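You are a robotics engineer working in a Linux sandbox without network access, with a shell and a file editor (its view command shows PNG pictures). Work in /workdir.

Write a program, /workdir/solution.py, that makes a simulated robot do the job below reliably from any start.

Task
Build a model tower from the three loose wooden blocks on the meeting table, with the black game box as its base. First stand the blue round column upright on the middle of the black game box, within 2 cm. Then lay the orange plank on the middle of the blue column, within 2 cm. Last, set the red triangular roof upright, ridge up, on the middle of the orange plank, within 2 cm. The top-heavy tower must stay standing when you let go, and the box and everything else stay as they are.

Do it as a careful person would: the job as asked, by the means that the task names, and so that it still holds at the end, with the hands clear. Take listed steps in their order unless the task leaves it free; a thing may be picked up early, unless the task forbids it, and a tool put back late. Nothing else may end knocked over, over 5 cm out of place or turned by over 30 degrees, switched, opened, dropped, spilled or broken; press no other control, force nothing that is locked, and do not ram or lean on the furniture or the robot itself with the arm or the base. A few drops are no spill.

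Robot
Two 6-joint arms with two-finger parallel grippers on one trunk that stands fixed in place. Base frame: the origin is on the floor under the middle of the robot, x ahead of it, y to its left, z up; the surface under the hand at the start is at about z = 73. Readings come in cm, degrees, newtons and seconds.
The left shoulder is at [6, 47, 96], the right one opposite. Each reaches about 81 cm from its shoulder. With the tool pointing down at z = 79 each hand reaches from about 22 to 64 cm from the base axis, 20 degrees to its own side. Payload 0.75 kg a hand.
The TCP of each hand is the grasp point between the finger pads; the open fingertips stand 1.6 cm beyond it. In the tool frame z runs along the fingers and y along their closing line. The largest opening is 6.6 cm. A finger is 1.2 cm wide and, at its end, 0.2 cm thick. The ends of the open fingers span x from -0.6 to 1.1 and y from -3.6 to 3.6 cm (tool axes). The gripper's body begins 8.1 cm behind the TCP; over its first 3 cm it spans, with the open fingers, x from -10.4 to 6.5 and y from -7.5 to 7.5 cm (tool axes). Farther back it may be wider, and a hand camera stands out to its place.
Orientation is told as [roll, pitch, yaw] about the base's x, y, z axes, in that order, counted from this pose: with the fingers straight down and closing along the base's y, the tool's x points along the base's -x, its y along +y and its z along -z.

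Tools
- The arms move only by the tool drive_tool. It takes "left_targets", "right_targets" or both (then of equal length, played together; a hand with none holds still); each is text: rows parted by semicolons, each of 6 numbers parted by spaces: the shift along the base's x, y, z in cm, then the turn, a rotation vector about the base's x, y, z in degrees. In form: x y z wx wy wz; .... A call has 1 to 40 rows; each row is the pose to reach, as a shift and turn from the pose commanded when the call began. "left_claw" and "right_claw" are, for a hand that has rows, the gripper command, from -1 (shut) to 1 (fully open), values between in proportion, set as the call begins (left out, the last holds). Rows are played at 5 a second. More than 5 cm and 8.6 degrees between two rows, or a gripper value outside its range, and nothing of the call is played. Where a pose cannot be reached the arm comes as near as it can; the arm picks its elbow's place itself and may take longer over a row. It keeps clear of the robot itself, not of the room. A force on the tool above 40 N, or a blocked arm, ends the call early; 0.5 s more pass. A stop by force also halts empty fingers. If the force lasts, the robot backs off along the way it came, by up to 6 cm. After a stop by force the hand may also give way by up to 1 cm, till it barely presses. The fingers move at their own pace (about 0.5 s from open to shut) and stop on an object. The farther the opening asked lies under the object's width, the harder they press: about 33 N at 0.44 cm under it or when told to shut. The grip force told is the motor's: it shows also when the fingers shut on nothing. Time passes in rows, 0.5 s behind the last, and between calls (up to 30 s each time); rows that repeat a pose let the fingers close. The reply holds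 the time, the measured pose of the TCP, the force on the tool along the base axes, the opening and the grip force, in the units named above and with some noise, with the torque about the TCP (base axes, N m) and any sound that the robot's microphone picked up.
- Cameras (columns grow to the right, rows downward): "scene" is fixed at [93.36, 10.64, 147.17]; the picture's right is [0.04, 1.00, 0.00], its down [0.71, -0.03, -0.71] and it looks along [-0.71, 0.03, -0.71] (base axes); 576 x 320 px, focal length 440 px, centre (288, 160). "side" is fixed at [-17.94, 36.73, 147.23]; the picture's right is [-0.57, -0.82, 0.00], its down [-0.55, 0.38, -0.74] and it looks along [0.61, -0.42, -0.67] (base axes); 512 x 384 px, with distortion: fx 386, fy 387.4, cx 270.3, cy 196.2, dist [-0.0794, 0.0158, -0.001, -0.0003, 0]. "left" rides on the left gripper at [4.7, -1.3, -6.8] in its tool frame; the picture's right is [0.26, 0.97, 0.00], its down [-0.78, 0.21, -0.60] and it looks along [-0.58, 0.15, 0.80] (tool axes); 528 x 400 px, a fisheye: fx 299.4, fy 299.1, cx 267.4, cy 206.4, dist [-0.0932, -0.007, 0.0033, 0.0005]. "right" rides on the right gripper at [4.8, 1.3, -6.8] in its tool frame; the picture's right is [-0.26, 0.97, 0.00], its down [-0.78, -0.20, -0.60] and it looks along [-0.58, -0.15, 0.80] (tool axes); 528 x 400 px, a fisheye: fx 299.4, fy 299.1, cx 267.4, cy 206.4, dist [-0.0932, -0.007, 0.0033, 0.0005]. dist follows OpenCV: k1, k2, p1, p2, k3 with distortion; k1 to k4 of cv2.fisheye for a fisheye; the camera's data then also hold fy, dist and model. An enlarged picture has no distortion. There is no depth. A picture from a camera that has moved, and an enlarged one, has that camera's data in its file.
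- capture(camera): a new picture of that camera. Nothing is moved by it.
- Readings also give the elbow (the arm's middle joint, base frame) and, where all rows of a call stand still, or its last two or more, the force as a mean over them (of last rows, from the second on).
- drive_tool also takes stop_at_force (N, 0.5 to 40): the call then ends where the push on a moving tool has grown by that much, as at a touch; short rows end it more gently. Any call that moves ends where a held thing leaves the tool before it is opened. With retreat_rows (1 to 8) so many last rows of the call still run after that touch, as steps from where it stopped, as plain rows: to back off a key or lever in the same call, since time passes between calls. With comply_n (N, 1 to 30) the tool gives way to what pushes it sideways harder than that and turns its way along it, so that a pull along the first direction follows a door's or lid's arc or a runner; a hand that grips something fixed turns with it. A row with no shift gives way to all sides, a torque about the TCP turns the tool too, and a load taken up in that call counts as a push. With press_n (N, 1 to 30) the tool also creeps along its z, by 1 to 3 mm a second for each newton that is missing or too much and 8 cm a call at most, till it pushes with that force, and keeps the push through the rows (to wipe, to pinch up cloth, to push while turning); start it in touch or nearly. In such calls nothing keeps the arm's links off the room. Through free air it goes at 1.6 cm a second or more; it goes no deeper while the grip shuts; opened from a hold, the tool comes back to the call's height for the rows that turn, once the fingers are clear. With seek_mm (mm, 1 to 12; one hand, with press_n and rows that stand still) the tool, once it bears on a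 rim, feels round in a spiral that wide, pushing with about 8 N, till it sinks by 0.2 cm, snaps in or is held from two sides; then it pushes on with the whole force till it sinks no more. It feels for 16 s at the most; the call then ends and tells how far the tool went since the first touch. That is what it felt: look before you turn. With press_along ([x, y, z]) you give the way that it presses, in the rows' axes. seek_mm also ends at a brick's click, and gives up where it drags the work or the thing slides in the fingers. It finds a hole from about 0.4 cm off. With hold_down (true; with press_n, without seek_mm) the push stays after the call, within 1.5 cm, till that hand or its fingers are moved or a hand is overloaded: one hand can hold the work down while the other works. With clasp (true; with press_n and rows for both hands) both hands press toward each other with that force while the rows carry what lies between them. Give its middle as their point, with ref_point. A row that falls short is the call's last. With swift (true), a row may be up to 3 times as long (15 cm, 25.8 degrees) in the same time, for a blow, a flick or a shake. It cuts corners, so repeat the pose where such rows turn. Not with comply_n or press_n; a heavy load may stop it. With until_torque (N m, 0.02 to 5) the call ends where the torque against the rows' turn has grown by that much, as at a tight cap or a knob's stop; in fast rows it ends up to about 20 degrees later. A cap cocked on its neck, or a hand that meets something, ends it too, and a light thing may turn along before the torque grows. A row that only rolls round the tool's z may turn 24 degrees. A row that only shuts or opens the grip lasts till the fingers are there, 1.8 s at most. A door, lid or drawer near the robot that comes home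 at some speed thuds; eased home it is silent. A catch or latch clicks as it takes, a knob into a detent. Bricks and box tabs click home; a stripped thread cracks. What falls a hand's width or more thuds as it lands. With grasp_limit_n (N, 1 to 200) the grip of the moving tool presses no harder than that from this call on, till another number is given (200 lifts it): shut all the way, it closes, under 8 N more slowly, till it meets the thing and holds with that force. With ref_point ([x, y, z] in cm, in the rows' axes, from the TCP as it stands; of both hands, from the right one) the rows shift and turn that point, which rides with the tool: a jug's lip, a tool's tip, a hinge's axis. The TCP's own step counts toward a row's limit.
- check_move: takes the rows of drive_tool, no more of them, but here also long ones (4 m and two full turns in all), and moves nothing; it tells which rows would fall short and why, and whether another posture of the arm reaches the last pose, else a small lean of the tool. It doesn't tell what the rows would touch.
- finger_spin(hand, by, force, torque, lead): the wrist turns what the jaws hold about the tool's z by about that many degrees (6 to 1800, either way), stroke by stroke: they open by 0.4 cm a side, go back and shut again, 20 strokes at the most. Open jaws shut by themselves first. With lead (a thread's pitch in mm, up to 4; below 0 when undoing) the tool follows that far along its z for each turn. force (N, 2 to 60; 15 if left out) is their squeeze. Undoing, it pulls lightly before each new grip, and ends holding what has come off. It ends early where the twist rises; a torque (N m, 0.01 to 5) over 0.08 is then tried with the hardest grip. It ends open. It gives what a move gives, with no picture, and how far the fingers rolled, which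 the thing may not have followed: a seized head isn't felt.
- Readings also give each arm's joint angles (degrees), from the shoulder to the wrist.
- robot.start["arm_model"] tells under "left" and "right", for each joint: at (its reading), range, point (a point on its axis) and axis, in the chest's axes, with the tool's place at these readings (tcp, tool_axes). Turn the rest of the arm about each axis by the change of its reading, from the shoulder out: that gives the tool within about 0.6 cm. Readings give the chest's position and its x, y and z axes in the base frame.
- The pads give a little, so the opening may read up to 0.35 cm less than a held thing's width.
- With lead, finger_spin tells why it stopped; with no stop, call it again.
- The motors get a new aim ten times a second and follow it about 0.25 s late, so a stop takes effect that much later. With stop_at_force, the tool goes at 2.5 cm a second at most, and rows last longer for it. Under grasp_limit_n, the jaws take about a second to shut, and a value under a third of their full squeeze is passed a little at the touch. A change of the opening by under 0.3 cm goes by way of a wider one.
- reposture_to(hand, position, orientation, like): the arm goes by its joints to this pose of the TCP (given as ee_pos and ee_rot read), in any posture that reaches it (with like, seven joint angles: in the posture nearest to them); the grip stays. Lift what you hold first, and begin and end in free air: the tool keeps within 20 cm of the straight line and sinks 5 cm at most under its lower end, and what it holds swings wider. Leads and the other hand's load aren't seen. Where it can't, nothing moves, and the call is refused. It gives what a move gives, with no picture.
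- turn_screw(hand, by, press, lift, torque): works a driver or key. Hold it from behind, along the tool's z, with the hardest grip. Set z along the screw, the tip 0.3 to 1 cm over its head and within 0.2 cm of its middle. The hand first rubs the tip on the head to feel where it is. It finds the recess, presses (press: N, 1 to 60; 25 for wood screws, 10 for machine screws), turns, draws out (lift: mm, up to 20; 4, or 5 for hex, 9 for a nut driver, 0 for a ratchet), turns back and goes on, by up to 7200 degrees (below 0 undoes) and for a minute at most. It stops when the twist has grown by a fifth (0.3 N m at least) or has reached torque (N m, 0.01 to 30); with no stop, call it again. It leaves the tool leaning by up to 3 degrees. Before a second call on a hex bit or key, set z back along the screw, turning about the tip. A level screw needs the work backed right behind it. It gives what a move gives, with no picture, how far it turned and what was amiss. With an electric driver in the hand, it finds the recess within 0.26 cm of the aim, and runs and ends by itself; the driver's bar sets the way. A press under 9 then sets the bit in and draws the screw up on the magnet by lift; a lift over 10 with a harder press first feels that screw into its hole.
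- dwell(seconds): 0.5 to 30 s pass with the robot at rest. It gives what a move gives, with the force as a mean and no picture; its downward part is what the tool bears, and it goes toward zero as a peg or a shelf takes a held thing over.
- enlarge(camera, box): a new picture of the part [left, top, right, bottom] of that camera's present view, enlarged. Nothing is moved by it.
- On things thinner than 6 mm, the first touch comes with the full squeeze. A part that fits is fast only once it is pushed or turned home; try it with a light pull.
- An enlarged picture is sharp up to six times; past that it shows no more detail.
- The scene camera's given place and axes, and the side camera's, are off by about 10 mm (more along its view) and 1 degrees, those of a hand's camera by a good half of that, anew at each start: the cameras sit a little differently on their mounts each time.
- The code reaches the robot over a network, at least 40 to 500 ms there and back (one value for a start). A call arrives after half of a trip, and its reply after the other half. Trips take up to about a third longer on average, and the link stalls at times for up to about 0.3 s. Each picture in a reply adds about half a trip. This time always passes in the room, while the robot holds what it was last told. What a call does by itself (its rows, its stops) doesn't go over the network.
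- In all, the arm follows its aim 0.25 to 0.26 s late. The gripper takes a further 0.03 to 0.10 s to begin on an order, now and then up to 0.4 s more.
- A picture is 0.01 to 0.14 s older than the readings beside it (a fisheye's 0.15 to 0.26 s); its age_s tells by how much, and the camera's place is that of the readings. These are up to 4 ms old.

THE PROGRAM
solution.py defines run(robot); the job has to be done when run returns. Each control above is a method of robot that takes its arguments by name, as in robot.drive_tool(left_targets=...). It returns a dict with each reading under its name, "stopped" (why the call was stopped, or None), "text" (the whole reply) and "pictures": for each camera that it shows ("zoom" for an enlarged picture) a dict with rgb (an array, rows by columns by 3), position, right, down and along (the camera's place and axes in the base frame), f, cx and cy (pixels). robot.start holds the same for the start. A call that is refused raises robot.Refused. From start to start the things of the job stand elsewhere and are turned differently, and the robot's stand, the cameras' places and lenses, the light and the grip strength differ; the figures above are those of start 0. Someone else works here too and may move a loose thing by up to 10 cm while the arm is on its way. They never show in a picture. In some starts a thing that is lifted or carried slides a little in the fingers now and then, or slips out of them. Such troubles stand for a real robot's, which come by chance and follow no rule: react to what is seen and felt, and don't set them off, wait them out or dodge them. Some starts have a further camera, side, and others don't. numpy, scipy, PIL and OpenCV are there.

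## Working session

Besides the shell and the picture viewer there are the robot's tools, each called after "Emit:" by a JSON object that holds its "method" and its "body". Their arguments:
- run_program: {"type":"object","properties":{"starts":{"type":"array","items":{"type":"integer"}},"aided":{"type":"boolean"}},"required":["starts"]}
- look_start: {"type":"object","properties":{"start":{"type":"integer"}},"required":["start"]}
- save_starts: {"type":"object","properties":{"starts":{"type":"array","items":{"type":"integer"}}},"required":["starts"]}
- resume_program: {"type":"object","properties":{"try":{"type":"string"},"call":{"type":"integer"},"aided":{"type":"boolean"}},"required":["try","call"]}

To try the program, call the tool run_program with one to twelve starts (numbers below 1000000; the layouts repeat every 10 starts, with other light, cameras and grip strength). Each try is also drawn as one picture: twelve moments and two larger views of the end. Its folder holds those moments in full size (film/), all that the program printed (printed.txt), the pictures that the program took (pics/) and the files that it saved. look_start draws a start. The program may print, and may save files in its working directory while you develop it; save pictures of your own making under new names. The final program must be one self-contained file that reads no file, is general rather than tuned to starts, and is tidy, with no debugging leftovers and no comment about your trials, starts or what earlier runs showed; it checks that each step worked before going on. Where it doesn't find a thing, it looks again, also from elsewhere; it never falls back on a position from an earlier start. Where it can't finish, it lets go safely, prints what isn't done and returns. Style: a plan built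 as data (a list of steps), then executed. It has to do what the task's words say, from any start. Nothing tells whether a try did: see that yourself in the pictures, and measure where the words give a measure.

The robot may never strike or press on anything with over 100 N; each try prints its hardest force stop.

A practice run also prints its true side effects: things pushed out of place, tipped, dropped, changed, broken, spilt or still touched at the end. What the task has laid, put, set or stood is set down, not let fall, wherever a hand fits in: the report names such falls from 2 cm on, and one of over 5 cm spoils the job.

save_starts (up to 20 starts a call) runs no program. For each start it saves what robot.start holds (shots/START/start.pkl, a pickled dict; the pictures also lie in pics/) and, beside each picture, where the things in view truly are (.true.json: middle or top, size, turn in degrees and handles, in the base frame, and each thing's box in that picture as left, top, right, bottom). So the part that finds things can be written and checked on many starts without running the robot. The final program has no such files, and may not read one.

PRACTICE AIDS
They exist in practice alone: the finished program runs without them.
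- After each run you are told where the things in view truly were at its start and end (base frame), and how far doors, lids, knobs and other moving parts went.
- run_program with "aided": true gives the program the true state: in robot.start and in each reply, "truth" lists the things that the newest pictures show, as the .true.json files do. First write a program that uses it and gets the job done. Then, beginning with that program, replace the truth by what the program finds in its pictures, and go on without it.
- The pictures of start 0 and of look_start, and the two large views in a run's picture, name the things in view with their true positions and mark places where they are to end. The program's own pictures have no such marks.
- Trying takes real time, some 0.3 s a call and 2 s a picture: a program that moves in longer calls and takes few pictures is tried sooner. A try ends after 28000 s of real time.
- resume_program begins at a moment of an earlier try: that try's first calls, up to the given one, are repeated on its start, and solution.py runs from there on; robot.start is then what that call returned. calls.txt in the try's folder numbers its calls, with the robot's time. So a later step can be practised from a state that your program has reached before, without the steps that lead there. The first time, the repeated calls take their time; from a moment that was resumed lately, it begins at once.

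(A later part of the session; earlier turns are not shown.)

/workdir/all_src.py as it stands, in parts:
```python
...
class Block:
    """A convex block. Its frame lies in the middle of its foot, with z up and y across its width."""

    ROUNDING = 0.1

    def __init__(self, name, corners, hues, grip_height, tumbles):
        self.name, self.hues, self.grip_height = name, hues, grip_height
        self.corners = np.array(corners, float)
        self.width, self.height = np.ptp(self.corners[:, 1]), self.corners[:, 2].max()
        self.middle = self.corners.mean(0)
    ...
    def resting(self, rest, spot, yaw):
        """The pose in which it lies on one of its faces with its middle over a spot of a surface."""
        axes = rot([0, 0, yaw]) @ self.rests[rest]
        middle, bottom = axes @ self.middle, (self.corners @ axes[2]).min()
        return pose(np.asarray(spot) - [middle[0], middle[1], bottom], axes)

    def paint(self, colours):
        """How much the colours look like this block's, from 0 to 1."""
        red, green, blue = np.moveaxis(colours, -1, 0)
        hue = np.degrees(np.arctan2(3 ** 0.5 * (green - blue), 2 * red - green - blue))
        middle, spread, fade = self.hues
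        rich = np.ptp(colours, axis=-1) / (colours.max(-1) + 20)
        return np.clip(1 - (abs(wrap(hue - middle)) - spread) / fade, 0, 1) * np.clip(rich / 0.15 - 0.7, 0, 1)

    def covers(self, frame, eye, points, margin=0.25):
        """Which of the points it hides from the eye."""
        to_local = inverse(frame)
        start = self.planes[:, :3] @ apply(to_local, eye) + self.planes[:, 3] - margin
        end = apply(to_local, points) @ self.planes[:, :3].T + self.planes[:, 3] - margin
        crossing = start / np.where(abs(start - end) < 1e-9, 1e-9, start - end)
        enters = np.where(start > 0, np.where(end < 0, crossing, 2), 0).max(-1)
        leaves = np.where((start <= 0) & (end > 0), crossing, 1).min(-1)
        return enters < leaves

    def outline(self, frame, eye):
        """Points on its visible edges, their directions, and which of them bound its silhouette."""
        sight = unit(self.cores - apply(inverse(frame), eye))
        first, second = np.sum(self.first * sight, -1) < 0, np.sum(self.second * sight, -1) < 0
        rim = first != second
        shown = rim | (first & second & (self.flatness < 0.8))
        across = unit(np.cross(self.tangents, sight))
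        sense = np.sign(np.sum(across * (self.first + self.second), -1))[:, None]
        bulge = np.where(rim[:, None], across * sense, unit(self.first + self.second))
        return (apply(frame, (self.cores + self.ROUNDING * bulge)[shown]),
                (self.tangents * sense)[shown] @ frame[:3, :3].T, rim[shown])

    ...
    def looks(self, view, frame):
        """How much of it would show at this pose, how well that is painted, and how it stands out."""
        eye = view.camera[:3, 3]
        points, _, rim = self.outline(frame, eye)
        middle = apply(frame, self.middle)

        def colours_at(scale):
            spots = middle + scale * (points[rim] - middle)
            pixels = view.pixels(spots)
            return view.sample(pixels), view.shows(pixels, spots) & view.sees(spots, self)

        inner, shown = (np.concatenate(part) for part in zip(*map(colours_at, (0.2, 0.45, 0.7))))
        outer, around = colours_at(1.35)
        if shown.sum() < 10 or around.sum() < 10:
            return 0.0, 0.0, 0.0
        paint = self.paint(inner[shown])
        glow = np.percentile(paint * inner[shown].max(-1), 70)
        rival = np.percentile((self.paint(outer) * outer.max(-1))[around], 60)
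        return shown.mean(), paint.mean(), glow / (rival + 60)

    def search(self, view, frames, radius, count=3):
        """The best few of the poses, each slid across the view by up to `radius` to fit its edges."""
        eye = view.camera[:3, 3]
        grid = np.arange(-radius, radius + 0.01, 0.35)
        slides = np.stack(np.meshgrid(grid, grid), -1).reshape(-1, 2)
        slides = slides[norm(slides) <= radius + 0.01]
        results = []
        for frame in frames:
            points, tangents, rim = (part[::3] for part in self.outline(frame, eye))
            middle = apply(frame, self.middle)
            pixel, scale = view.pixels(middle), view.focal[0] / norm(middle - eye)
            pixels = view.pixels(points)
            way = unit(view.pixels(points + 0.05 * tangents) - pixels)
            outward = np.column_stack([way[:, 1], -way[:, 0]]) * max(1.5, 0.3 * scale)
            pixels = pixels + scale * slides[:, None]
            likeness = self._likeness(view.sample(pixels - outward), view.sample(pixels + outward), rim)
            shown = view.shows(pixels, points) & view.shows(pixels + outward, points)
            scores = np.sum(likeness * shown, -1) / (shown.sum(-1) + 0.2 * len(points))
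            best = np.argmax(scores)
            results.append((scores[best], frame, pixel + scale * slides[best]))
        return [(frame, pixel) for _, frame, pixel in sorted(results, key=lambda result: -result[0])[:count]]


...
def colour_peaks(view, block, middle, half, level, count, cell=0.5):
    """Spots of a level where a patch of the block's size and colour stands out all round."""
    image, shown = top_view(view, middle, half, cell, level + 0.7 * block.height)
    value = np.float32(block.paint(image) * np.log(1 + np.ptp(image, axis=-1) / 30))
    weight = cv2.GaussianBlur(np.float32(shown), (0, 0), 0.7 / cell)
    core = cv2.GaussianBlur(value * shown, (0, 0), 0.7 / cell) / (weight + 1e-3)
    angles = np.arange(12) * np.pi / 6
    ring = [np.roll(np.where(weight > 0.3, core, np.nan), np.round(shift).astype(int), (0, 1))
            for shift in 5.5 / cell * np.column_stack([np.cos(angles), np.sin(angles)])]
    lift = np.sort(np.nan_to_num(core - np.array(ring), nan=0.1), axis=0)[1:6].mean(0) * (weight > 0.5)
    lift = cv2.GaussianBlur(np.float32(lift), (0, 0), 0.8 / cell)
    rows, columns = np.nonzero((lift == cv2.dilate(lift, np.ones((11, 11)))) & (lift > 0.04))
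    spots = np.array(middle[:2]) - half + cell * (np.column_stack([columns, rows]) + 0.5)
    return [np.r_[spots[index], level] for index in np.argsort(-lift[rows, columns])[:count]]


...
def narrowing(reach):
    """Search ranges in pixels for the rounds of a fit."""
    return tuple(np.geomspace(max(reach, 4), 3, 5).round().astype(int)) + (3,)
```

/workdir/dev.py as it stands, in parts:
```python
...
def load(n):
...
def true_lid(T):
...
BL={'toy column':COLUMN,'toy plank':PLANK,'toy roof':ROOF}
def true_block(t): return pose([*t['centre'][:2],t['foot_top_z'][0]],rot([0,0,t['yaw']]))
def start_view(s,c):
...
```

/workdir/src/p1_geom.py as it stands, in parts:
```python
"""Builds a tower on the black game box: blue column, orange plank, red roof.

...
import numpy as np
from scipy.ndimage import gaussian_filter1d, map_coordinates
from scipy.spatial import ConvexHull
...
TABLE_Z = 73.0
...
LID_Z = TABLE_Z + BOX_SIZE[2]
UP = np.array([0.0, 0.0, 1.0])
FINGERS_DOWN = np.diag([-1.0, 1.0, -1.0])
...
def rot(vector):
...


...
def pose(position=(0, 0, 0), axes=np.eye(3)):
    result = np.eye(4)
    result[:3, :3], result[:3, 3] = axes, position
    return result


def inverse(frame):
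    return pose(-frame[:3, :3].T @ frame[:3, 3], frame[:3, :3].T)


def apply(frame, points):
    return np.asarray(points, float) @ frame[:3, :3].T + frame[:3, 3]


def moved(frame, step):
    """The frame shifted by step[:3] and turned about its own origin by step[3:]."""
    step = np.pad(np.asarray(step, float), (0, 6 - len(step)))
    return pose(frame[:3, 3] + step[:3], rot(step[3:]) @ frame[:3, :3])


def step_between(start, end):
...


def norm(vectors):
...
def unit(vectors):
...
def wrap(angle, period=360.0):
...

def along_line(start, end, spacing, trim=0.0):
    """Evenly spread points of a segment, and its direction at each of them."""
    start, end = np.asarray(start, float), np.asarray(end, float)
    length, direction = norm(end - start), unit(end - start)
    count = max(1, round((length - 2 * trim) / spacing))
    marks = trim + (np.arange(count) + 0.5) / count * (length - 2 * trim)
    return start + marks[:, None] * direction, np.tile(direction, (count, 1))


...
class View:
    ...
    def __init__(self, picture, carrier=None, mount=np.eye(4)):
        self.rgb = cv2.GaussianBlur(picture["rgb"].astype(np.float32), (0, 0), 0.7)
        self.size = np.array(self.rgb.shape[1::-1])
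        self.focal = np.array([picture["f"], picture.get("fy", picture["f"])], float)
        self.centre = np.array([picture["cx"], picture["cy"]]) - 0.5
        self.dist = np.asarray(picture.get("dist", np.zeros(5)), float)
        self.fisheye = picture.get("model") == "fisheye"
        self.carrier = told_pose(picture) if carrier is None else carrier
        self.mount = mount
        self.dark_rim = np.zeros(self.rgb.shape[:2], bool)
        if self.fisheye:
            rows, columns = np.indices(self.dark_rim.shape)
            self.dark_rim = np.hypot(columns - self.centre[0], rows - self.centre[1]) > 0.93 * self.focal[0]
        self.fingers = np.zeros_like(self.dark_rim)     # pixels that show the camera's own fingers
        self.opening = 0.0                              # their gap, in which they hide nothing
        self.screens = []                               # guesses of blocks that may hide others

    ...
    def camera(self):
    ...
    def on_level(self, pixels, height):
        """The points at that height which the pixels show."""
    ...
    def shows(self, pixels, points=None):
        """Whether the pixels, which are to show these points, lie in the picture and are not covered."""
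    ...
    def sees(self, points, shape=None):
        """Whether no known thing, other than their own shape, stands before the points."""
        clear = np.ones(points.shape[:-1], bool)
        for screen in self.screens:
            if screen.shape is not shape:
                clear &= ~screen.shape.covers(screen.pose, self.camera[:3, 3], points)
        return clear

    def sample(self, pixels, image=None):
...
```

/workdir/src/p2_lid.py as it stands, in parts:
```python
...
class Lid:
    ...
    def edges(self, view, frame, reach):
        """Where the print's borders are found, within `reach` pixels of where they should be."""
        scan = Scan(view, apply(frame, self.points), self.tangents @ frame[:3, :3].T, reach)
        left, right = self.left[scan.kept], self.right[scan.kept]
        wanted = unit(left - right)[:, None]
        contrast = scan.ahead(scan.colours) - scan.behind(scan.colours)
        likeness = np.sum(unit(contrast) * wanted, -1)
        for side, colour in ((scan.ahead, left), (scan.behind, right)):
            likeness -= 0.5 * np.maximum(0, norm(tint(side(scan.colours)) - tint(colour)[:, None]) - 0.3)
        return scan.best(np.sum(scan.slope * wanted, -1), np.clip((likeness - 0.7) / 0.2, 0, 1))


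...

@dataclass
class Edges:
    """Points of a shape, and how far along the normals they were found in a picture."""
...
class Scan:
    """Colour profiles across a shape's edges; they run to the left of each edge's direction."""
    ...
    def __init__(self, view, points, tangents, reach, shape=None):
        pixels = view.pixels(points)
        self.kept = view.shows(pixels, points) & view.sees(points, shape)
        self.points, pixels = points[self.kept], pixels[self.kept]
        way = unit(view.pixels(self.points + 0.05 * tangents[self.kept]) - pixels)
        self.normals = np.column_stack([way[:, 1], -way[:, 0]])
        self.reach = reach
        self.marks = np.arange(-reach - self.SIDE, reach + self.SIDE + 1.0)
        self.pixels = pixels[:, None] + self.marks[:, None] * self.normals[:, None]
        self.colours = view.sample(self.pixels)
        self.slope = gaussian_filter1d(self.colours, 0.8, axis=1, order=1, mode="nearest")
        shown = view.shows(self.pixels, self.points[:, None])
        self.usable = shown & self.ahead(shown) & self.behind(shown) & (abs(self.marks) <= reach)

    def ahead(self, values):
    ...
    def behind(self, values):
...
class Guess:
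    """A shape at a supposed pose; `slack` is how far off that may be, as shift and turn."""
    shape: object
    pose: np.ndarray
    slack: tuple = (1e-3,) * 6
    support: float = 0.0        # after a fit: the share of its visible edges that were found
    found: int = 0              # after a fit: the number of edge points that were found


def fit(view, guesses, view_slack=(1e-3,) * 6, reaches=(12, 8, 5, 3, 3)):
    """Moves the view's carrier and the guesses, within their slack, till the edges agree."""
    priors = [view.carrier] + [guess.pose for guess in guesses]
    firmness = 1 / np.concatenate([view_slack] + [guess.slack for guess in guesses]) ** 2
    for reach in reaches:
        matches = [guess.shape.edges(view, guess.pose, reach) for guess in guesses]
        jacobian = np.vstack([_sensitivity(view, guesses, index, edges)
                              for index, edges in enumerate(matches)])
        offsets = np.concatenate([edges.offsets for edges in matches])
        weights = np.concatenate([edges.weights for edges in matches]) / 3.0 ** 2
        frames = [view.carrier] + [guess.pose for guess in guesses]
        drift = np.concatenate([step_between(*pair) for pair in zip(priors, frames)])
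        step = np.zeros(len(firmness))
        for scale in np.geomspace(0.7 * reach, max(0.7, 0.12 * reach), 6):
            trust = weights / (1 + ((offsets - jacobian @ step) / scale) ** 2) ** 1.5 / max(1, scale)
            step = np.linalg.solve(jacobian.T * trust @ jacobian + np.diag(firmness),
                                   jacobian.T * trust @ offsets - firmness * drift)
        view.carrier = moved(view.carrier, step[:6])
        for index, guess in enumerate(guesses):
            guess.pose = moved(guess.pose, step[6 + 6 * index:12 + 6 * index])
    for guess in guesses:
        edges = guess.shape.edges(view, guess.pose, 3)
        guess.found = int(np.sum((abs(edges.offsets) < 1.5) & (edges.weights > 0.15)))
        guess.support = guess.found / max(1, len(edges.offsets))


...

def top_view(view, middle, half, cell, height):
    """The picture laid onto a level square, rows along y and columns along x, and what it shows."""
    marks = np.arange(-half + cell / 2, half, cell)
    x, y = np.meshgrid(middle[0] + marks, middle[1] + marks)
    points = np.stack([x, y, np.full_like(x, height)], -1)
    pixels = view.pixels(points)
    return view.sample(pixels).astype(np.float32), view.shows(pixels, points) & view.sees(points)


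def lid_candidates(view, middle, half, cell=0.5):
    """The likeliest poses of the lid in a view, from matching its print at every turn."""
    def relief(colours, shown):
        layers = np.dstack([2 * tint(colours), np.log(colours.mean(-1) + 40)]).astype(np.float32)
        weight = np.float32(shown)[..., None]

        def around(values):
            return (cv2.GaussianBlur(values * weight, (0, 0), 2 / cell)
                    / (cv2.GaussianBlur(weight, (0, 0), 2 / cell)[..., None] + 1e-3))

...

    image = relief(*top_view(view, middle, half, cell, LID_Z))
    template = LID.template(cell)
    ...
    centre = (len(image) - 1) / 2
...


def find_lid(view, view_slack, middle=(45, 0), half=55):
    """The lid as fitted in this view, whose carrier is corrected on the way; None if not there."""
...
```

View /workdir/view/a.png

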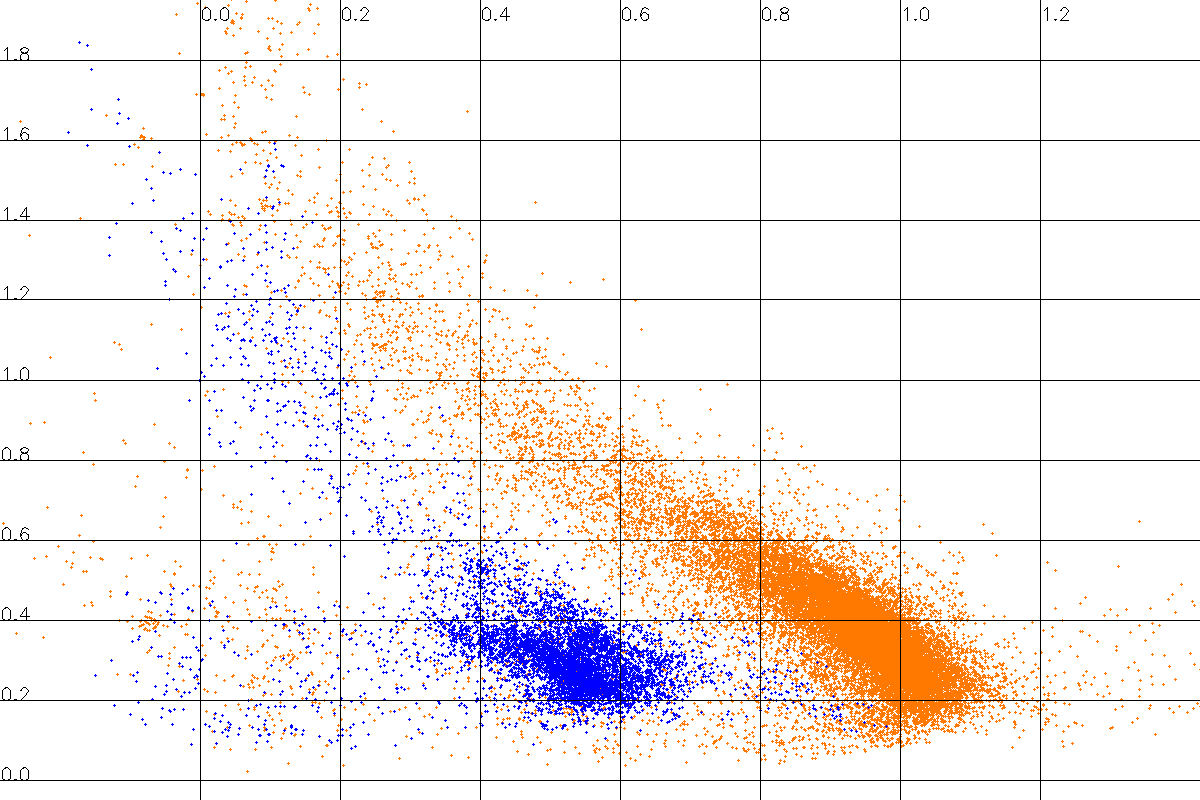

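```bash
cd /workdir && cp -r src src_v0 && python - <<'E'
import re
def sub(path,a,b):
    s=open(path).read(); assert a in s,(path,a); open(path,'w').write(s.replace(a,b))
sub('src/p1_geom.py','from scipy.ndimage import gaussian_filter1d, map_coordinates','from scipy.ndimage import distance_transform_edt, gaussian_filter, gaussian_filter1d, map_coordinates')
sub('src/p1_geom.py','''    result = np.eye(4)
    result[:3, :3], result[:3, 3] = axes, position
    return result
''','''    """One pose, or a stack of them."""
    stack = np.broadcast_shapes(np.shape(position)[:-1], np.shape(axes)[:-2])
    result = np.tile(np.eye(4), stack + (1, 1))
    result[..., :3, :3], result[..., :3, 3] = axes, position
    return result
''')
sub('src/p1_geom.py','''    return pose(-frame[:3, :3].T @ frame[:3, 3], frame[:3, :3].T)
''','''    return np.linalg.inv(frame)
''')
sub('src/p1_geom.py','''    return np.asarray(points, float) @ frame[:3, :3].T + frame[:3, 3]
''','''    """Points of a frame in the base frame; with a stack of frames, for each of them."""
    points = np.asarray(points, float)
    origin = frame[..., None, :3, 3] if frame.ndim > 2 and points.ndim > 1 else frame[..., :3, 3]
    return points @ np.swapaxes(frame[..., :3, :3], -1, -2) + origin
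''')
sub('src/p1_geom.py','''    return pose(frame[:3, 3] + step[:3], rot(step[3:]) @ frame[:3, :3])''','''    return pose(frame[..., :3, 3] + step[:3], rot(step[3:]) @ frame[..., :3, :3])''')
sub('src/p1_geom.py','''def along_line(''','''def angle_about(axis, start, end):
    return np.degrees(np.arctan2(np.sum(np.cross(start, end) * axis, -1), np.sum(start * end, -1)))


def tilt_of(direction):
    return np.degrees(np.arccos(np.clip(direction[..., 2], -1, 1)))


def along_line(''')
sub('src/p1_geom.py','''        self.screens = []  ''','''        self.screens = {}  ''')
sub('src/p1_geom.py','# guesses of blocks that may hide others','# poses of the blocks that may hide others')
sub('src/p1_geom.py','''        for screen in self.screens:
            if screen.shape is not shape:
                clear &= ~screen.shape.covers(screen.pose, self.camera[:3, 3], points)
        return clear
''','''        for block, frame in self.screens.items():
            if block is not shape:
                clear &= ~block.covers(frame, self.camera[:3, 3], points)
        return clear

    def scale(self, points):
        """Pixels per cm at these points."""
        return self.focal[0] / norm(points - self.camera[:3, 3])
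''')
sub('src/p2_lid.py','self.tangents @ frame[:3, :3].T, reach)','self.tangents @ frame[:3, :3].T, reach, BOX)')
sub('src/p2_lid.py','view.shows(pixels, points) & view.sees(points)\n','view.shows(pixels, points) & view.sees(points, shape)\n')
sub('src/p2_lid.py','def top_view(view, middle, half, cell, height):','def top_view(view, middle, half, cell, height, shape):')
sub('src/p2_lid.py','top_view(view, middle, half, cell, LID_Z)','top_view(view, middle, half, cell, LID_Z, BOX)')
sub('src/p2_lid.py','''    found: int = 0              # after a fit: the number of edge points that were found
''','''    found: int = 0              # after a fit: the number of edge points that were found
    sought: int = 0             # after a fit: the number of edge points in view
''')
sub('src/p2_lid.py','''        edges = guess.shape.edges(view, guess.pose, 3)
        guess.found = int(np.sum((abs(edges.offsets) < 1.5) & (edges.weights > 0.15)))
        guess.support = guess.found / max(1, len(edges.offsets))
''','''        edges = guess.shape.edges(view, guess.pose, 4)
        near = abs(edges.offsets) < np.maximum(1.5, 0.09 * view.scale(edges.points))
        guess.found, guess.sought = int(np.sum(near & (edges.weights > 0.15))), len(near)
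        guess.support = guess.found / max(1, guess.sought)
''')
E
cat > src/p4_blocks.py <<'E'
# ---------------------------------------------------------------- the blocks

class Block:
    """A convex block. Its frame lies in the middle of its foot, with z up and y across its width."""

    ROUNDING = 0.1

    def __init__(self, name, corners, hues=None, grip_height=None, tumbles=()):
        self.name, self.hues, self.grip_height = name, hues, grip_height
        self.corners = np.array(corners, float)
        self.low, self.high = self.corners.min(0), self.corners.max(0)
        self.width, self.height = self.high[1] - self.low[1], self.high[2]
        self.middle = self.corners.mean(0)
        self.round = len(self.corners) > 8
        self.rests = [rot(turn) for turn in [(0, 0, 0), *tumbles]]
        hull = ConvexHull(self.corners)
        self.planes = np.unique(hull.equations.round(6), axis=0)
        borders = [(*self.corners[np.intersect1d(hull.simplices[one], hull.simplices[other])],
                    hull.equations[one, :3], hull.equations[other, :3])
                   for one, others in enumerate(hull.neighbors) for other in others
                   if one < other and hull.equations[one, :3] @ hull.equations[other, :3] < 0.999]
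        rows = [(point, tangent, first, second) for start, end, first, second in borders
                for point, tangent in zip(*along_line(start, end, 0.25, min(0.2, norm(end - start) / 4)))]
        points, self.tangents, self.first, self.second = (np.array(column) for column in zip(*rows))
        self.flatness = np.sum(self.first * self.second, -1)
        self.cores = points - self.ROUNDING * (self.first + self.second) / (1 + self.flatness[:, None])

    def resting(self, rest, spot, yaw):
        """The pose in which it lies on one of its faces with its middle over a spot of a surface."""
        axes = rot([0, 0, yaw]) @ self.rests[rest]
        middle, bottom = axes @ self.middle, (self.corners @ axes[2]).min()
        return pose(np.asarray(spot) - [middle[0], middle[1], bottom], axes)

    def restings(self, spot, tumbled):
        """Its distinct poses on a spot: the upright ones and, if it may have tumbled, the others."""
        poses = [self.resting(0, spot, yaw) for yaw in ([0] if self.round else range(0, 180, 12))]
        if tumbled:
            poses += [self.resting(rest, spot, yaw) for rest in range(1, len(self.rests))
                      for yaw in range(0, 360 if self is ROOF else 180, 12)]
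        return poses

    def alike(self, frame):
        """The poses that look the same as this one."""
        spins = [rot([0, 0, yaw]) for yaw in range(0, 360, 10 if self.round else 180)]
        if self is not ROOF:
            spins += [spin @ rot([0, 180, 0]) for spin in spins]
        return frame @ pose(self.middle) @ pose(axes=np.array(spins)) @ pose(-self.middle)

    def gap(self, frame, points):
        """About how far the points lie from it."""
        local = apply(inverse(frame), points)
        beyond = np.maximum(self.low - local, local - self.high)
        if self.round:
            beyond[..., :2] = norm(local[..., :2])[..., None] - self.width / 2
        return beyond.max(-1)

    def paint(self, colours):
        """How much the colours look like this block's, from 0 to 1."""
        red, green, blue = np.moveaxis(colours, -1, 0)
        hue = np.degrees(np.arctan2(3 ** 0.5 * (green - blue), 2 * red - green - blue))
        middle, spread, fade = self.hues
        rich = np.ptp(colours, axis=-1) / (colours.max(-1) + 20)
        return np.clip(1 - (abs(wrap(hue - middle)) - spread) / fade, 0, 1) * np.clip(rich / 0.15 - 0.7, 0, 1)

    def covers(self, frame, eye, points, margin=0.2):
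        """Which of the points it hides from the eye."""
        to_local = inverse(frame)
        points = points + 3 * margin * unit(eye - points)
        start = self.planes[:, :3] @ apply(to_local, eye) + self.planes[:, 3] - margin
        end = apply(to_local, points) @ self.planes[:, :3].T + self.planes[:, 3] - margin
        crossing = start / np.where(abs(start - end) < 1e-9, 1e-9, start - end)
        enters = np.where(start > 0, np.where(end < 0, crossing, 2), 0).max(-1)
        leaves = np.where((start <= 0) & (end > 0), crossing, 1).min(-1)
        return enters < leaves

    def outline(self, frame, eye):
        """Points on its visible edges, their directions, and which of them bound its silhouette."""
        sight = unit(self.cores - apply(inverse(frame), eye))
        first, second = np.sum(self.first * sight, -1) < 0, np.sum(self.second * sight, -1) < 0
        rim = first != second
        shown = rim | (first & second & (self.flatness < 0.8))
        across = unit(np.cross(self.tangents, sight))
        sense = np.sign(np.sum(across * (self.first + self.second), -1))[:, None]
        bulge = np.where(rim[:, None], across * sense, unit(self.first + self.second))
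        return (apply(frame, (self.cores + self.ROUNDING * bulge)[shown]),
                (self.tangents * sense)[shown] @ frame[:3, :3].T, rim[shown])

    def edges(self, view, frame, reach):
        points, tangents, rim = self.outline(frame, view.camera[:3, 3])
        scan = Scan(view, points, tangents, reach, self)
        rim = rim[scan.kept, None]
        likeness = self._likeness(scan.behind(scan.colours), scan.ahead(scan.colours), rim)
        return scan.best(norm(scan.slope), likeness)

    def _likeness(self, inner, outer, rim):
        step = norm(inner - outer) / (0.5 * norm(inner + outer) + 40)
        beyond = self.paint(outer)
        return (self.paint(inner) * np.where(rim, 1 - 0.5 * beyond, 0.5 * beyond)
                * np.clip(step / 0.15 - 0.2, 0, 1))

    def looks(self, view, frame):
        """How much of it would show at this pose, how well that is painted, and how it stands out."""
        points, _, rim = self.outline(frame, view.camera[:3, 3])
        middle = apply(frame, self.middle)

        def colours_at(scale):
            spots = middle + scale * (points[rim] - middle)
            pixels = view.pixels(spots)
            return view.sample(pixels), view.shows(pixels, spots) & view.sees(spots, self)

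        inner, shown = (np.concatenate(part) for part in zip(*map(colours_at, (0.2, 0.45, 0.7))))
        outer, around = colours_at(1.35)
        if shown.sum() < 10 or around.sum() < 10:
            return 0.0, 0.0, 0.0
        paint = self.paint(inner[shown])
        glow = np.percentile(paint * inner[shown].max(-1), 70)
        rival = np.percentile((self.paint(outer) * outer.max(-1))[around], 60)
        return shown.mean(), paint.mean(), glow / (rival + 60)

    def search(self, view, frames, radius, count):
        """The best few of the poses, each slid across the view by up to `radius` to fit its edges."""
        grid = np.arange(-radius, radius + 0.01, 0.35)
        slides = np.stack(np.meshgrid(grid, grid), -1).reshape(-1, 2)
        slides = slides[norm(slides) <= radius + 0.01]
        results = []
        for frame in frames:
            points, tangents, rim = (part[::3] for part in self.outline(frame, view.camera[:3, 3]))
            middle = apply(frame, self.middle)
            pixels, scale = view.pixels(points), view.scale(middle)
            way = unit(view.pixels(points + 0.05 * tangents) - pixels)
            outward = np.column_stack([way[:, 1], -way[:, 0]]) * max(1.5, 0.3 * scale)
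            pixels = pixels + scale * slides[:, None]
            likeness = self._likeness(view.sample(pixels - outward), view.sample(pixels + outward), rim)
            shown = view.shows(pixels, points) & view.shows(pixels + outward, points)
            scores = np.sum(likeness * shown, -1) / (shown.sum(-1) + 0.2 * len(points))
            best = np.argmax(scores)
            place = view.on_level(view.pixels(middle) + scale * slides[best], middle[2])
            results.append((scores[best], moved(frame, place - middle)))
        return [frame for _, frame in sorted(results, key=lambda result: -result[0])[:count]]


def cuboid(*spans):
    return np.stack(np.meshgrid(*spans, indexing="ij"), -1).reshape(-1, 3)


COLUMN = Block("blue column",
               [(1.8 * np.cos(a), 1.8 * np.sin(a), z) for a in np.arange(32) * np.pi / 16 for z in (0, 5)],
               hues=(-140, 15, 15), grip_height=2.5, tumbles=[(0, 90, 0)])
PLANK = Block("orange plank", cuboid((-4, 4), (-2, 2), (0, 2)),
              hues=(26, 10, 8), grip_height=1.0, tumbles=[(90, 0, 0), (0, 90, 0)])
ROOF = Block("red roof", [(x, y, z) for x, z in ((-3.5, 0), (3.5, 0), (0, 3.5)) for y in (-2, 2)],
             hues=(-3, 9, 8), grip_height=1.3, tumbles=[(0, 135, 0), (90, 0, 0)])
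BOX = Block("black game box", cuboid((-14, 14), (-9.5, 9.5), (-4, 0)))
PLATE = Block("robot's base plate", cuboid((-19, 19), (-61, 61), (78.3, 83.3)))
LOOSE = (COLUMN, PLANK, ROOF)


@dataclass
class Sighting:
    """A block as fitted in one view."""
    pose: np.ndarray
    carrier: np.ndarray         # where the view's carrier must then have been
    shown: float                # the share of the block that this view can show
    credit: float               # from 0 to 1: how surely it is the block


def surface_slack(block, frame, shift, turn):
    """A resting block may slide and turn; turning doesn't show on an upright column."""
    spins = block.round and abs(frame[2, 2]) > 0.9
    return shift, shift, 1e-3, 1e-3, 1e-3, 1e-3 if spins else turn


def sight(view, block, frames, radius, view_slack=FIRM):
    """The best fit of a resting block within about `radius` of one of these poses."""
    told, sightings = view.carrier, []
    for frame in block.search(view, frames, radius, min(len(frames), 3 + len(frames) // 20)):
        guess = Guess(block, frame, surface_slack(block, frame, min(radius, 1.5), 20))
        fit(view, [guess], view_slack, narrowing(0.7 * view.scale(frame[:3, 3])))
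        shown, paint, glow = block.looks(view, guess.pose)
        credit = guess.support * min(1, paint / 0.8) * np.clip((glow - 0.6) / 0.35, 0, 1)
        credit *= min(1, np.sqrt(shown / 0.8)) * (1 if frame[2, 2] > 0.9 else 0.93)
        sightings.append(Sighting(guess.pose, view.carrier, shown, credit))
        view.carrier = told
    return max(sightings, key=lambda sighting: sighting.credit)


def narrowing(reach):
    """Search ranges in pixels for the rounds of a fit."""
    return tuple(np.geomspace(np.clip(reach, 4, 45), 3, 5).round().astype(int)) + (3,)


def colour_peaks(view, block, middle, half, level, count, cell=0.5):
    """Spots of a level where a patch of the block's size and colour stands out all round."""
    image, shown = top_view(view, middle, half, cell, level + 0.7 * block.height, block)
    value = np.float32(block.paint(image) * np.log(1 + np.ptp(image, axis=-1) / 30))
    weight = cv2.GaussianBlur(np.float32(shown), (0, 0), 0.7 / cell)
    core = cv2.GaussianBlur(value * shown, (0, 0), 0.7 / cell) / (weight + 1e-3)
    angles = np.arange(12) * np.pi / 6
    ring = [np.roll(np.where(weight > 0.3, core, np.nan), np.round(shift).astype(int), (0, 1))
            for shift in 5.5 / cell * np.column_stack([np.cos(angles), np.sin(angles)])]
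    lift = np.sort(np.nan_to_num(core - np.array(ring), nan=0.1), axis=0)[1:6].mean(0) * (weight > 0.5)
    lift = cv2.GaussianBlur(np.float32(lift), (0, 0), 0.8 / cell)
    rows, columns = np.nonzero((lift == cv2.dilate(lift, np.ones((11, 11)))) & (lift > 0.04))
    spots = np.array(middle[:2]) - half + cell * (np.column_stack([columns, rows]) + 0.5)
    return [np.r_[spots[index], level] for index in np.argsort(-lift[rows, columns])[:count]]


def find_block(views, block, lid, tumbled, decoys=()):
    """The pose on the table, or on the lid, that the views agree on best; None if none convinces."""
    candidates = []
    for view in views:
        spots = colour_peaks(view, block, WORK_MIDDLE, 45, TABLE_Z, 8 if block is PLANK else 4)
        spots = [spot for spot in spots if BOX.gap(lid, spot + UP) > 0]
        if tumbled:
            spots += [spot for spot in colour_peaks(view, block, lid[:3, 3], 20, LID_Z, 4)
                      if BOX.gap(lid, spot) < 1]
        sightings = [sight(view, block, block.restings(spot, tumbled), 2.0) for spot in spots]
        candidates += sorted(sightings, key=lambda sighting: -sighting.credit)[:2]

    def merit(candidate):
        checks = [sight(view, block, [candidate.pose], 1.05) for view in views]
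        votes = sum(max(check.credit - 0.45, -0.15 * check.shown) for check in checks)
        doubt = sum(norm(candidate.pose[:2, 3] - decoy[:2, 3]) < 3 for decoy in decoys)
        return votes * 0.3 ** doubt + 0.01 * candidate.credit

    rated = [(merit(candidate), candidate.pose) for candidate in candidates if candidate.credit > 0.45]
    score, frame = max(rated, key=lambda pair: pair[0], default=(0, None))
    return frame if score > 0.12 else None


E
python - <<'E'
def sub(path,a,b):
    s=open(path).read(); assert a in s,(path,a); open(path,'w').write(s.replace(a,b))
sub('/workdir/src/p1_geom.py','UP = np.array','WORK_MIDDLE = np.array([45.0, 0.0])\nUP = np.array')
sub('/workdir/src/p2_lid.py','''@dataclass
class Edges:''','''FIRM = (1e-3,) * 6


@dataclass
class Edges:''')
sub('/workdir/src/p2_lid.py','slack: tuple = (1e-3,) * 6','slack: tuple = FIRM')
sub('/workdir/src/p2_lid.py','view_slack=(1e-3,) * 6','view_slack=FIRM')
sub('/workdir/src/p2_lid.py','middle=(45, 0)','middle=WORK_MIDDLE')
E
cat > src/p5_room.py <<'E'
# ---------------------------------------------------------------- free space

class Room:
    """Where a hand may be. Space is free from where a camera saw table or floor through it, upward."""

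    CELL = 1.5
    LOW, HIGH = np.array([9.0, -63.0, TABLE_Z]), np.array([90.0, 63.0, 116.0])

    def __init__(self):
        marks = [np.arange(low, high, self.CELL) for low, high in zip(self.LOW, self.HIGH)]
        self.cells = np.stack(np.meshgrid(*marks, indexing="ij"), -1)
        self.ground = self.cells[:, :, 0]
        self.free = self.cells[..., 0] < PLATE.high[0] + 5
        self.taken = np.zeros(self.ground.shape[:2], bool)      # some other thing was seen there
        self.wood = np.zeros_like(self.taken)                   # the table's top was seen there
        self.danger = np.zeros(self.free.shape)

    def add(self, view):
        """Takes in a view; the known things that screen it count as free, as they are avoided anyway."""
        wood, bare, coloured = self._classify(view)
        pixels = view.pixels(self.cells)
        shown = view.shows(pixels)
        column, row = np.moveaxis(np.clip(pixels + 0.5, 0, view.size - 1).astype(int), -1, 0)
        self.free |= shown & bare[row, column] & (self.cells[..., 2] < view.camera[2, 3] - 3)
        on_ground = shown[..., 0] & view.sees(self.ground)
        self.wood |= on_ground & wood[row, column][..., 0]
        self.taken |= on_ground & coloured[row, column][..., 0]
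        for block, frame in view.screens.items():
            self.free[..., 0] |= block.gap(frame, self.ground) < 1.5
        filled = ~np.logical_or.accumulate(self.free, axis=2)
        self.danger = gaussian_filter(filled * np.where(self.taken, 1.0, 0.3)[..., None], 1.0)

    def danger_at(self, points):
        index = np.moveaxis((points - self.LOW) / self.CELL, -1, 0)
        return map_coordinates(self.danger, index, order=1, mode="nearest")

    def spots(self, poses):
        """Places on the table with room for a block and a hand."""
        inland = distance_transform_edt(np.pad(self.wood, 1))[1:-1, 1:-1] * self.CELL
        spots = self.ground[::2, ::2][inland[::2, ::2] > 5.5]
        for block, frame in poses.items():
            spots = spots[block.gap(frame, spots) > 6.0]
        return spots

    @staticmethod
    def _classify(view):
        """The pixels that show the table's wood, those that show table or floor, and all but greys."""
        red, green, blue = np.moveaxis(cv2.GaussianBlur(view.rgb, (0, 0), 1.5), -1, 0)
        redness = (red - green) / (red + 20)
        wood = (redness > 0.27) & (redness < 0.47) & (green > blue)
        level = np.percentile(red[wood], 60) if wood.any() else 255
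        bare = (redness / 0.37 + 0.8 * blue / level > 1.05) & (redness < 0.47) & ~view.fingers
        bare = cv2.morphologyEx(np.uint8(bare), cv2.MORPH_CLOSE, np.ones((3, 3)))
        count, parts = cv2.connectedComponents(cv2.morphologyEx(bare, cv2.MORPH_OPEN, np.ones((5, 5))))
        on_table = np.bincount(parts[wood], minlength=count) > 0.015 * wood.size
        bare = on_table[parts] & (parts > 0)
        return wood & bare, bare, abs(red - blue) > 0.2 * (red + 20)


E
cat > t_room.py <<'E'
from dev import *
import time
def survey(n):
    s,T=load(n); views=[];lids=[]
    for c in s['pictures']:
        v=start_view(s,c); sl=(.5,.5,.5,2,2,4) if c in('left','right') else (.7,.7,.7,.6,.6,.6)
        v.screens={PLATE:np.eye(4)}
        g=find_lid(v,sl); views.append(v); lids.append(g)
    ok=[g for g in lids if g]
    lid=moved(ok[0].pose,np.mean([step_between(ok[0].pose,g.pose) for g in ok],0))
    for v,g in zip(views,lids):
        if g: v.carrier=lid@inverse(g.pose)@v.carrier
        v.screens={PLATE:np.eye(4),BOX:lid}
    poses={PLATE:np.eye(4),BOX:lid}
    msg=f'{n} lid {step_between(true_lid(T),lid)[[0,1,5]]}' if 'game box' in T else ''
    for k,b in BL.items():
        f=find_block(views,b,lid,False)
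        if f is not None: poses[b]=f
        msg+=f' | {k[4:]} '+('NONE' if f is None else '?' if k not in T else f'{step_between(true_block(T[k]),f)[:2]}')
    R=Room()
    for v in views: v.screens=poses; R.add(v)
    return msg,R,poses,T
if __name__=='__main__':
  ims=[]; out={}
  for n in map(int,sys.argv[1:]):
    t=time.time(); msg,R,poses,T=survey(n); print(msg,round(time.time()-t),flush=True)
    out[n]=(R.free,R.taken,R.wood,R.danger,{b.name:p for b,p in poses.items()})
    h=(~np.logical_or.accumulate(R.free,axis=2)).sum(2)*1.5
    im=np.dstack([np.clip(h*10,0,255)*np.where(R.taken,1,.5),R.wood*90+np.clip(h*10,0,255)*np.where(R.taken,0,.5),np.clip(h*10,0,255)*np.where(R.taken,0,.5)]).astype(np.uint8)
    im=cv2.resize(im,None,fx=6,fy=6,interpolation=cv2.INTER_NEAREST)
    px=lambda p:np.int32(((p[...,:2]-R.LOW[:2])/1.5+.5)*6)[...,::-1]
    for b,p in poses.items(): cv2.polylines(im,[cv2.convexHull(px(apply(p,b.corners)).copy())],True,(255,255,0))
    for k,t in T.items():
        if 'size' in t and k not in BL and k!='game box': cv2.polylines(im,[cv2.convexHull(px(apply(true_block(t),cuboid((-t['size'][0]/2,t['size'][0]/2),(-t['size'][1]/2,t['size'][1]/2),(0,)))).copy())],True,(0,255,255))
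    for p in R.spots(poses): cv2.circle(im,tuple(px(p)),2,(255,255,255),-1)
    ims.append(im[::-1,::-1])
  grid(ims,4,490); pickle.dump(out,open(f'rooms{sys.argv[1]}.pkl','wb'))
E
export OMP_NUM_THREADS=1 OPENBLAS_NUM_THREADS=1; (python t_room.py $(seq 20 39) > o2.txt 2>&1; cp view/a.png view/b.png) & sleep 8; python t_room.py $(seq 0 19); wait; cat o2.txt
```

```text
0 lid [-0.1  -0.29 -2.01] | column [ 0.53 -0.32] | plank [ 0.29 -0.37] | roof [-0.29  0.1 ] 9
1 lid [ 0.03  0.72 -0.2 ] | column [0.17 0.72] | plank [0.06 0.74] | roof [-0.07  0.84] 8
2 lid [0.15 0.16 1.06] | column [-0.32  0.23] | plank [-0.51  0.31] | roof [ 0.2  -0.25] 8
3 lid [-0.05  0.45  0.85] | column [-0.19  0.79] | plank [-0.38  0.36] | roof [-0.09  0.12] 8
4 lid [-1.07 -1.16 -0.87] | column [-0.41 -1.22] | plank [-1.04 -1.44] | roof [-1.11 -0.67] 8
5 lid [-0.68 -0.54  0.44] | column [-0.68 -0.7 ] | plank [-0.66 -0.75] | roof [-0.79 -0.5 ] 8
6 lid [-0.02 -0.15  0.66] | column [-0.27  0.6 ] | plank [ 0.14 -0.03] | roof [ 0.1 -0.3] 8
7 lid [-0.58  0.54  0.53] | column [-0.79  0.77] | plank [-0.91  0.66] | roof [-0.53  0.13] 8
8 lid [-0.15 -0.65  0.59] | column [-0.16 -0.59] | plank [ 0.31 -0.36] | roof [-0.05 -0.52] 8
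9 lid [0.42 0.22 1.02] | column [-0.34 -0.25] | plank [-0.07  0.2 ] | roof [ 0.87 -0.14] 9
10 lid [ 0.12 -0.37 -0.05] | column [-0.17 -0.23] | plank [-0.23 -0.02] | roof [ 0.28 -0.54] 9
11 lid [-0.87  0.46 -0.19] | column [-0.98  0.36] | plank [-0.74  0.45] | roof [-0.95  0.65] 8
12 lid [0.57 0.15 0.26] | column [0.25 0.21] | plank [-0.02  0.21] | roof [ 0.41 -0.04] 9
13 lid [0.78 0.74 0.78] | column [0.33 0.72] | plank [0.59 0.84] | roof [0.63 0.44] 8
14 lid [-0.12 -0.26 -0.17] | column [ 0.2  -0.16] | plank [ 0.3  -0.52] | roof [-0.11 -0.01] 8
15 lid [0.17 0.17 1.36] | column [-0.65  0.58] | plank [-0.7   0.43] | roof [ 0.45 -0.09] 9
16 lid [ 0.29 -0.25  0.81] | column [ 0.1  -0.42] | plank [-0.04 -0.44] | roof [ 0.8  -0.32] 8
17 lid [-1.07  0.41  0.59] | column [-1.45  0.54] | plank [-1.47  0.65] | roof [-1.04 -0.01] 8
18 lid [-0.34 -0.23  0.53] | column [-0.23  0.17] | plank [-0.13 -0.25] | roof [ 0.04 -0.48] 8
19 lid [0.3  0.38 1.14] | column [-0.43  0.48] | plank [-0.28  0.28] | roof [0.6 0. ] 8
20 lid [ 0.54 -0.03 -0.81] | column [0.75 0.07] | plank [0.49 0.03] | roof [ 0.54 -0.04] 8
21 lid [-1.19  1.46  0.49] | column [-0.53  0.76] | plank [-0.21  0.33] | roof [-1.33  1.16] 9
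22 lid [0.34 0.91 0.98] | column [-0.03  1.11] | plank [-0.24  0.98] | roof [0.45 0.56] 8
23 lid [-0.66  0.19  0.28] | column [-0.5  0.6] | plank [-0.8   0.11] | roof [-0.65  0.09] 8
24 lid [-0.64 -0.58 -0.25] | column [-0.27 -0.33] | plank [-0.73 -0.91] | roof [-0.63 -0.31] 8
25 lid [ 0.14 -0.48  0.65] | column [ 0.11 -0.37] | plank [ 1.16 -1.65] | roof [ 0.06 -0.37] 8
26 lid [0.24 0.16 0.21] | column [0.35 0.12] | plank [ 0.45 -0.14] | roof [0.22 0.07] 8
27 lid [ 0.1  -0.37 -0.17] | column [ 0.11 -0.51] | plank [-0.   -0.62] | roof [ 0.22 -0.3 ] 8
28 lid [-0.08 -0.53  0.65] | column [-0.17 -0.14] | plank [ 0.34 -0.22] | roof [-0.37 -0.42] 8
29 lid [0.38 0.75 0.59] | column [-0.24  0.12] | plank [0.15 0.7 ] | roof [0.64 0.45] 9
30 lid [-0.07 -0.23  0.08] | column [-0.42 -0.19] | plank [-0.38  0.02] | roof [-0.09 -0.4 ] 8
31 lid [-0.2   0.89 -0.31] | column [-0.21  0.94] | plank [-0.05  0.91] | roof [-1.04  0.48] 8
32 lid [ 0.38 -0.27  0.78] | column [0.88 0.87] | plank [-0.14  0.08] | roof [ 0.46 -0.66] 9
33 lid [0.64 0.8  0.81] | column [0.12 0.63] | plank [0.6  0.86] | roof [1.03 0.35] 9
34 lid [-0.32 -0.3  -0.58] | column [ 0.01 -0.26] | plank [-0.17 -0.77] | roof [-0.13 -0.44] 8
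35 lid [-0.48  0.24  0.69] | column [-0.7   0.35] | plank [-0.65  0.29] | roof [-0.35  0.22] 8
36 lid [ 0.05 -0.55  0.6 ] | column [-0.11 -0.74] | plank [ 0.13 -1.17] | roof [ 0.24 -0.67] 8
37 lid [-0.3   0.22  0.3 ] | column [-0.32  0.08] | plank [-0.5   0.53] | roof [-0.26 -0.06] 8
38 lid [0.51 0.66 0.01] | column [0.65 0.83] | plank [0.36 0.53] | roof [0.74 0.93] 8
39 lid [-0.18 -0.2   1.56] | column [-1.24 -0.48] | plank [-0.9   0.01] | roof [ 0.49 -0.6 ] 8
```

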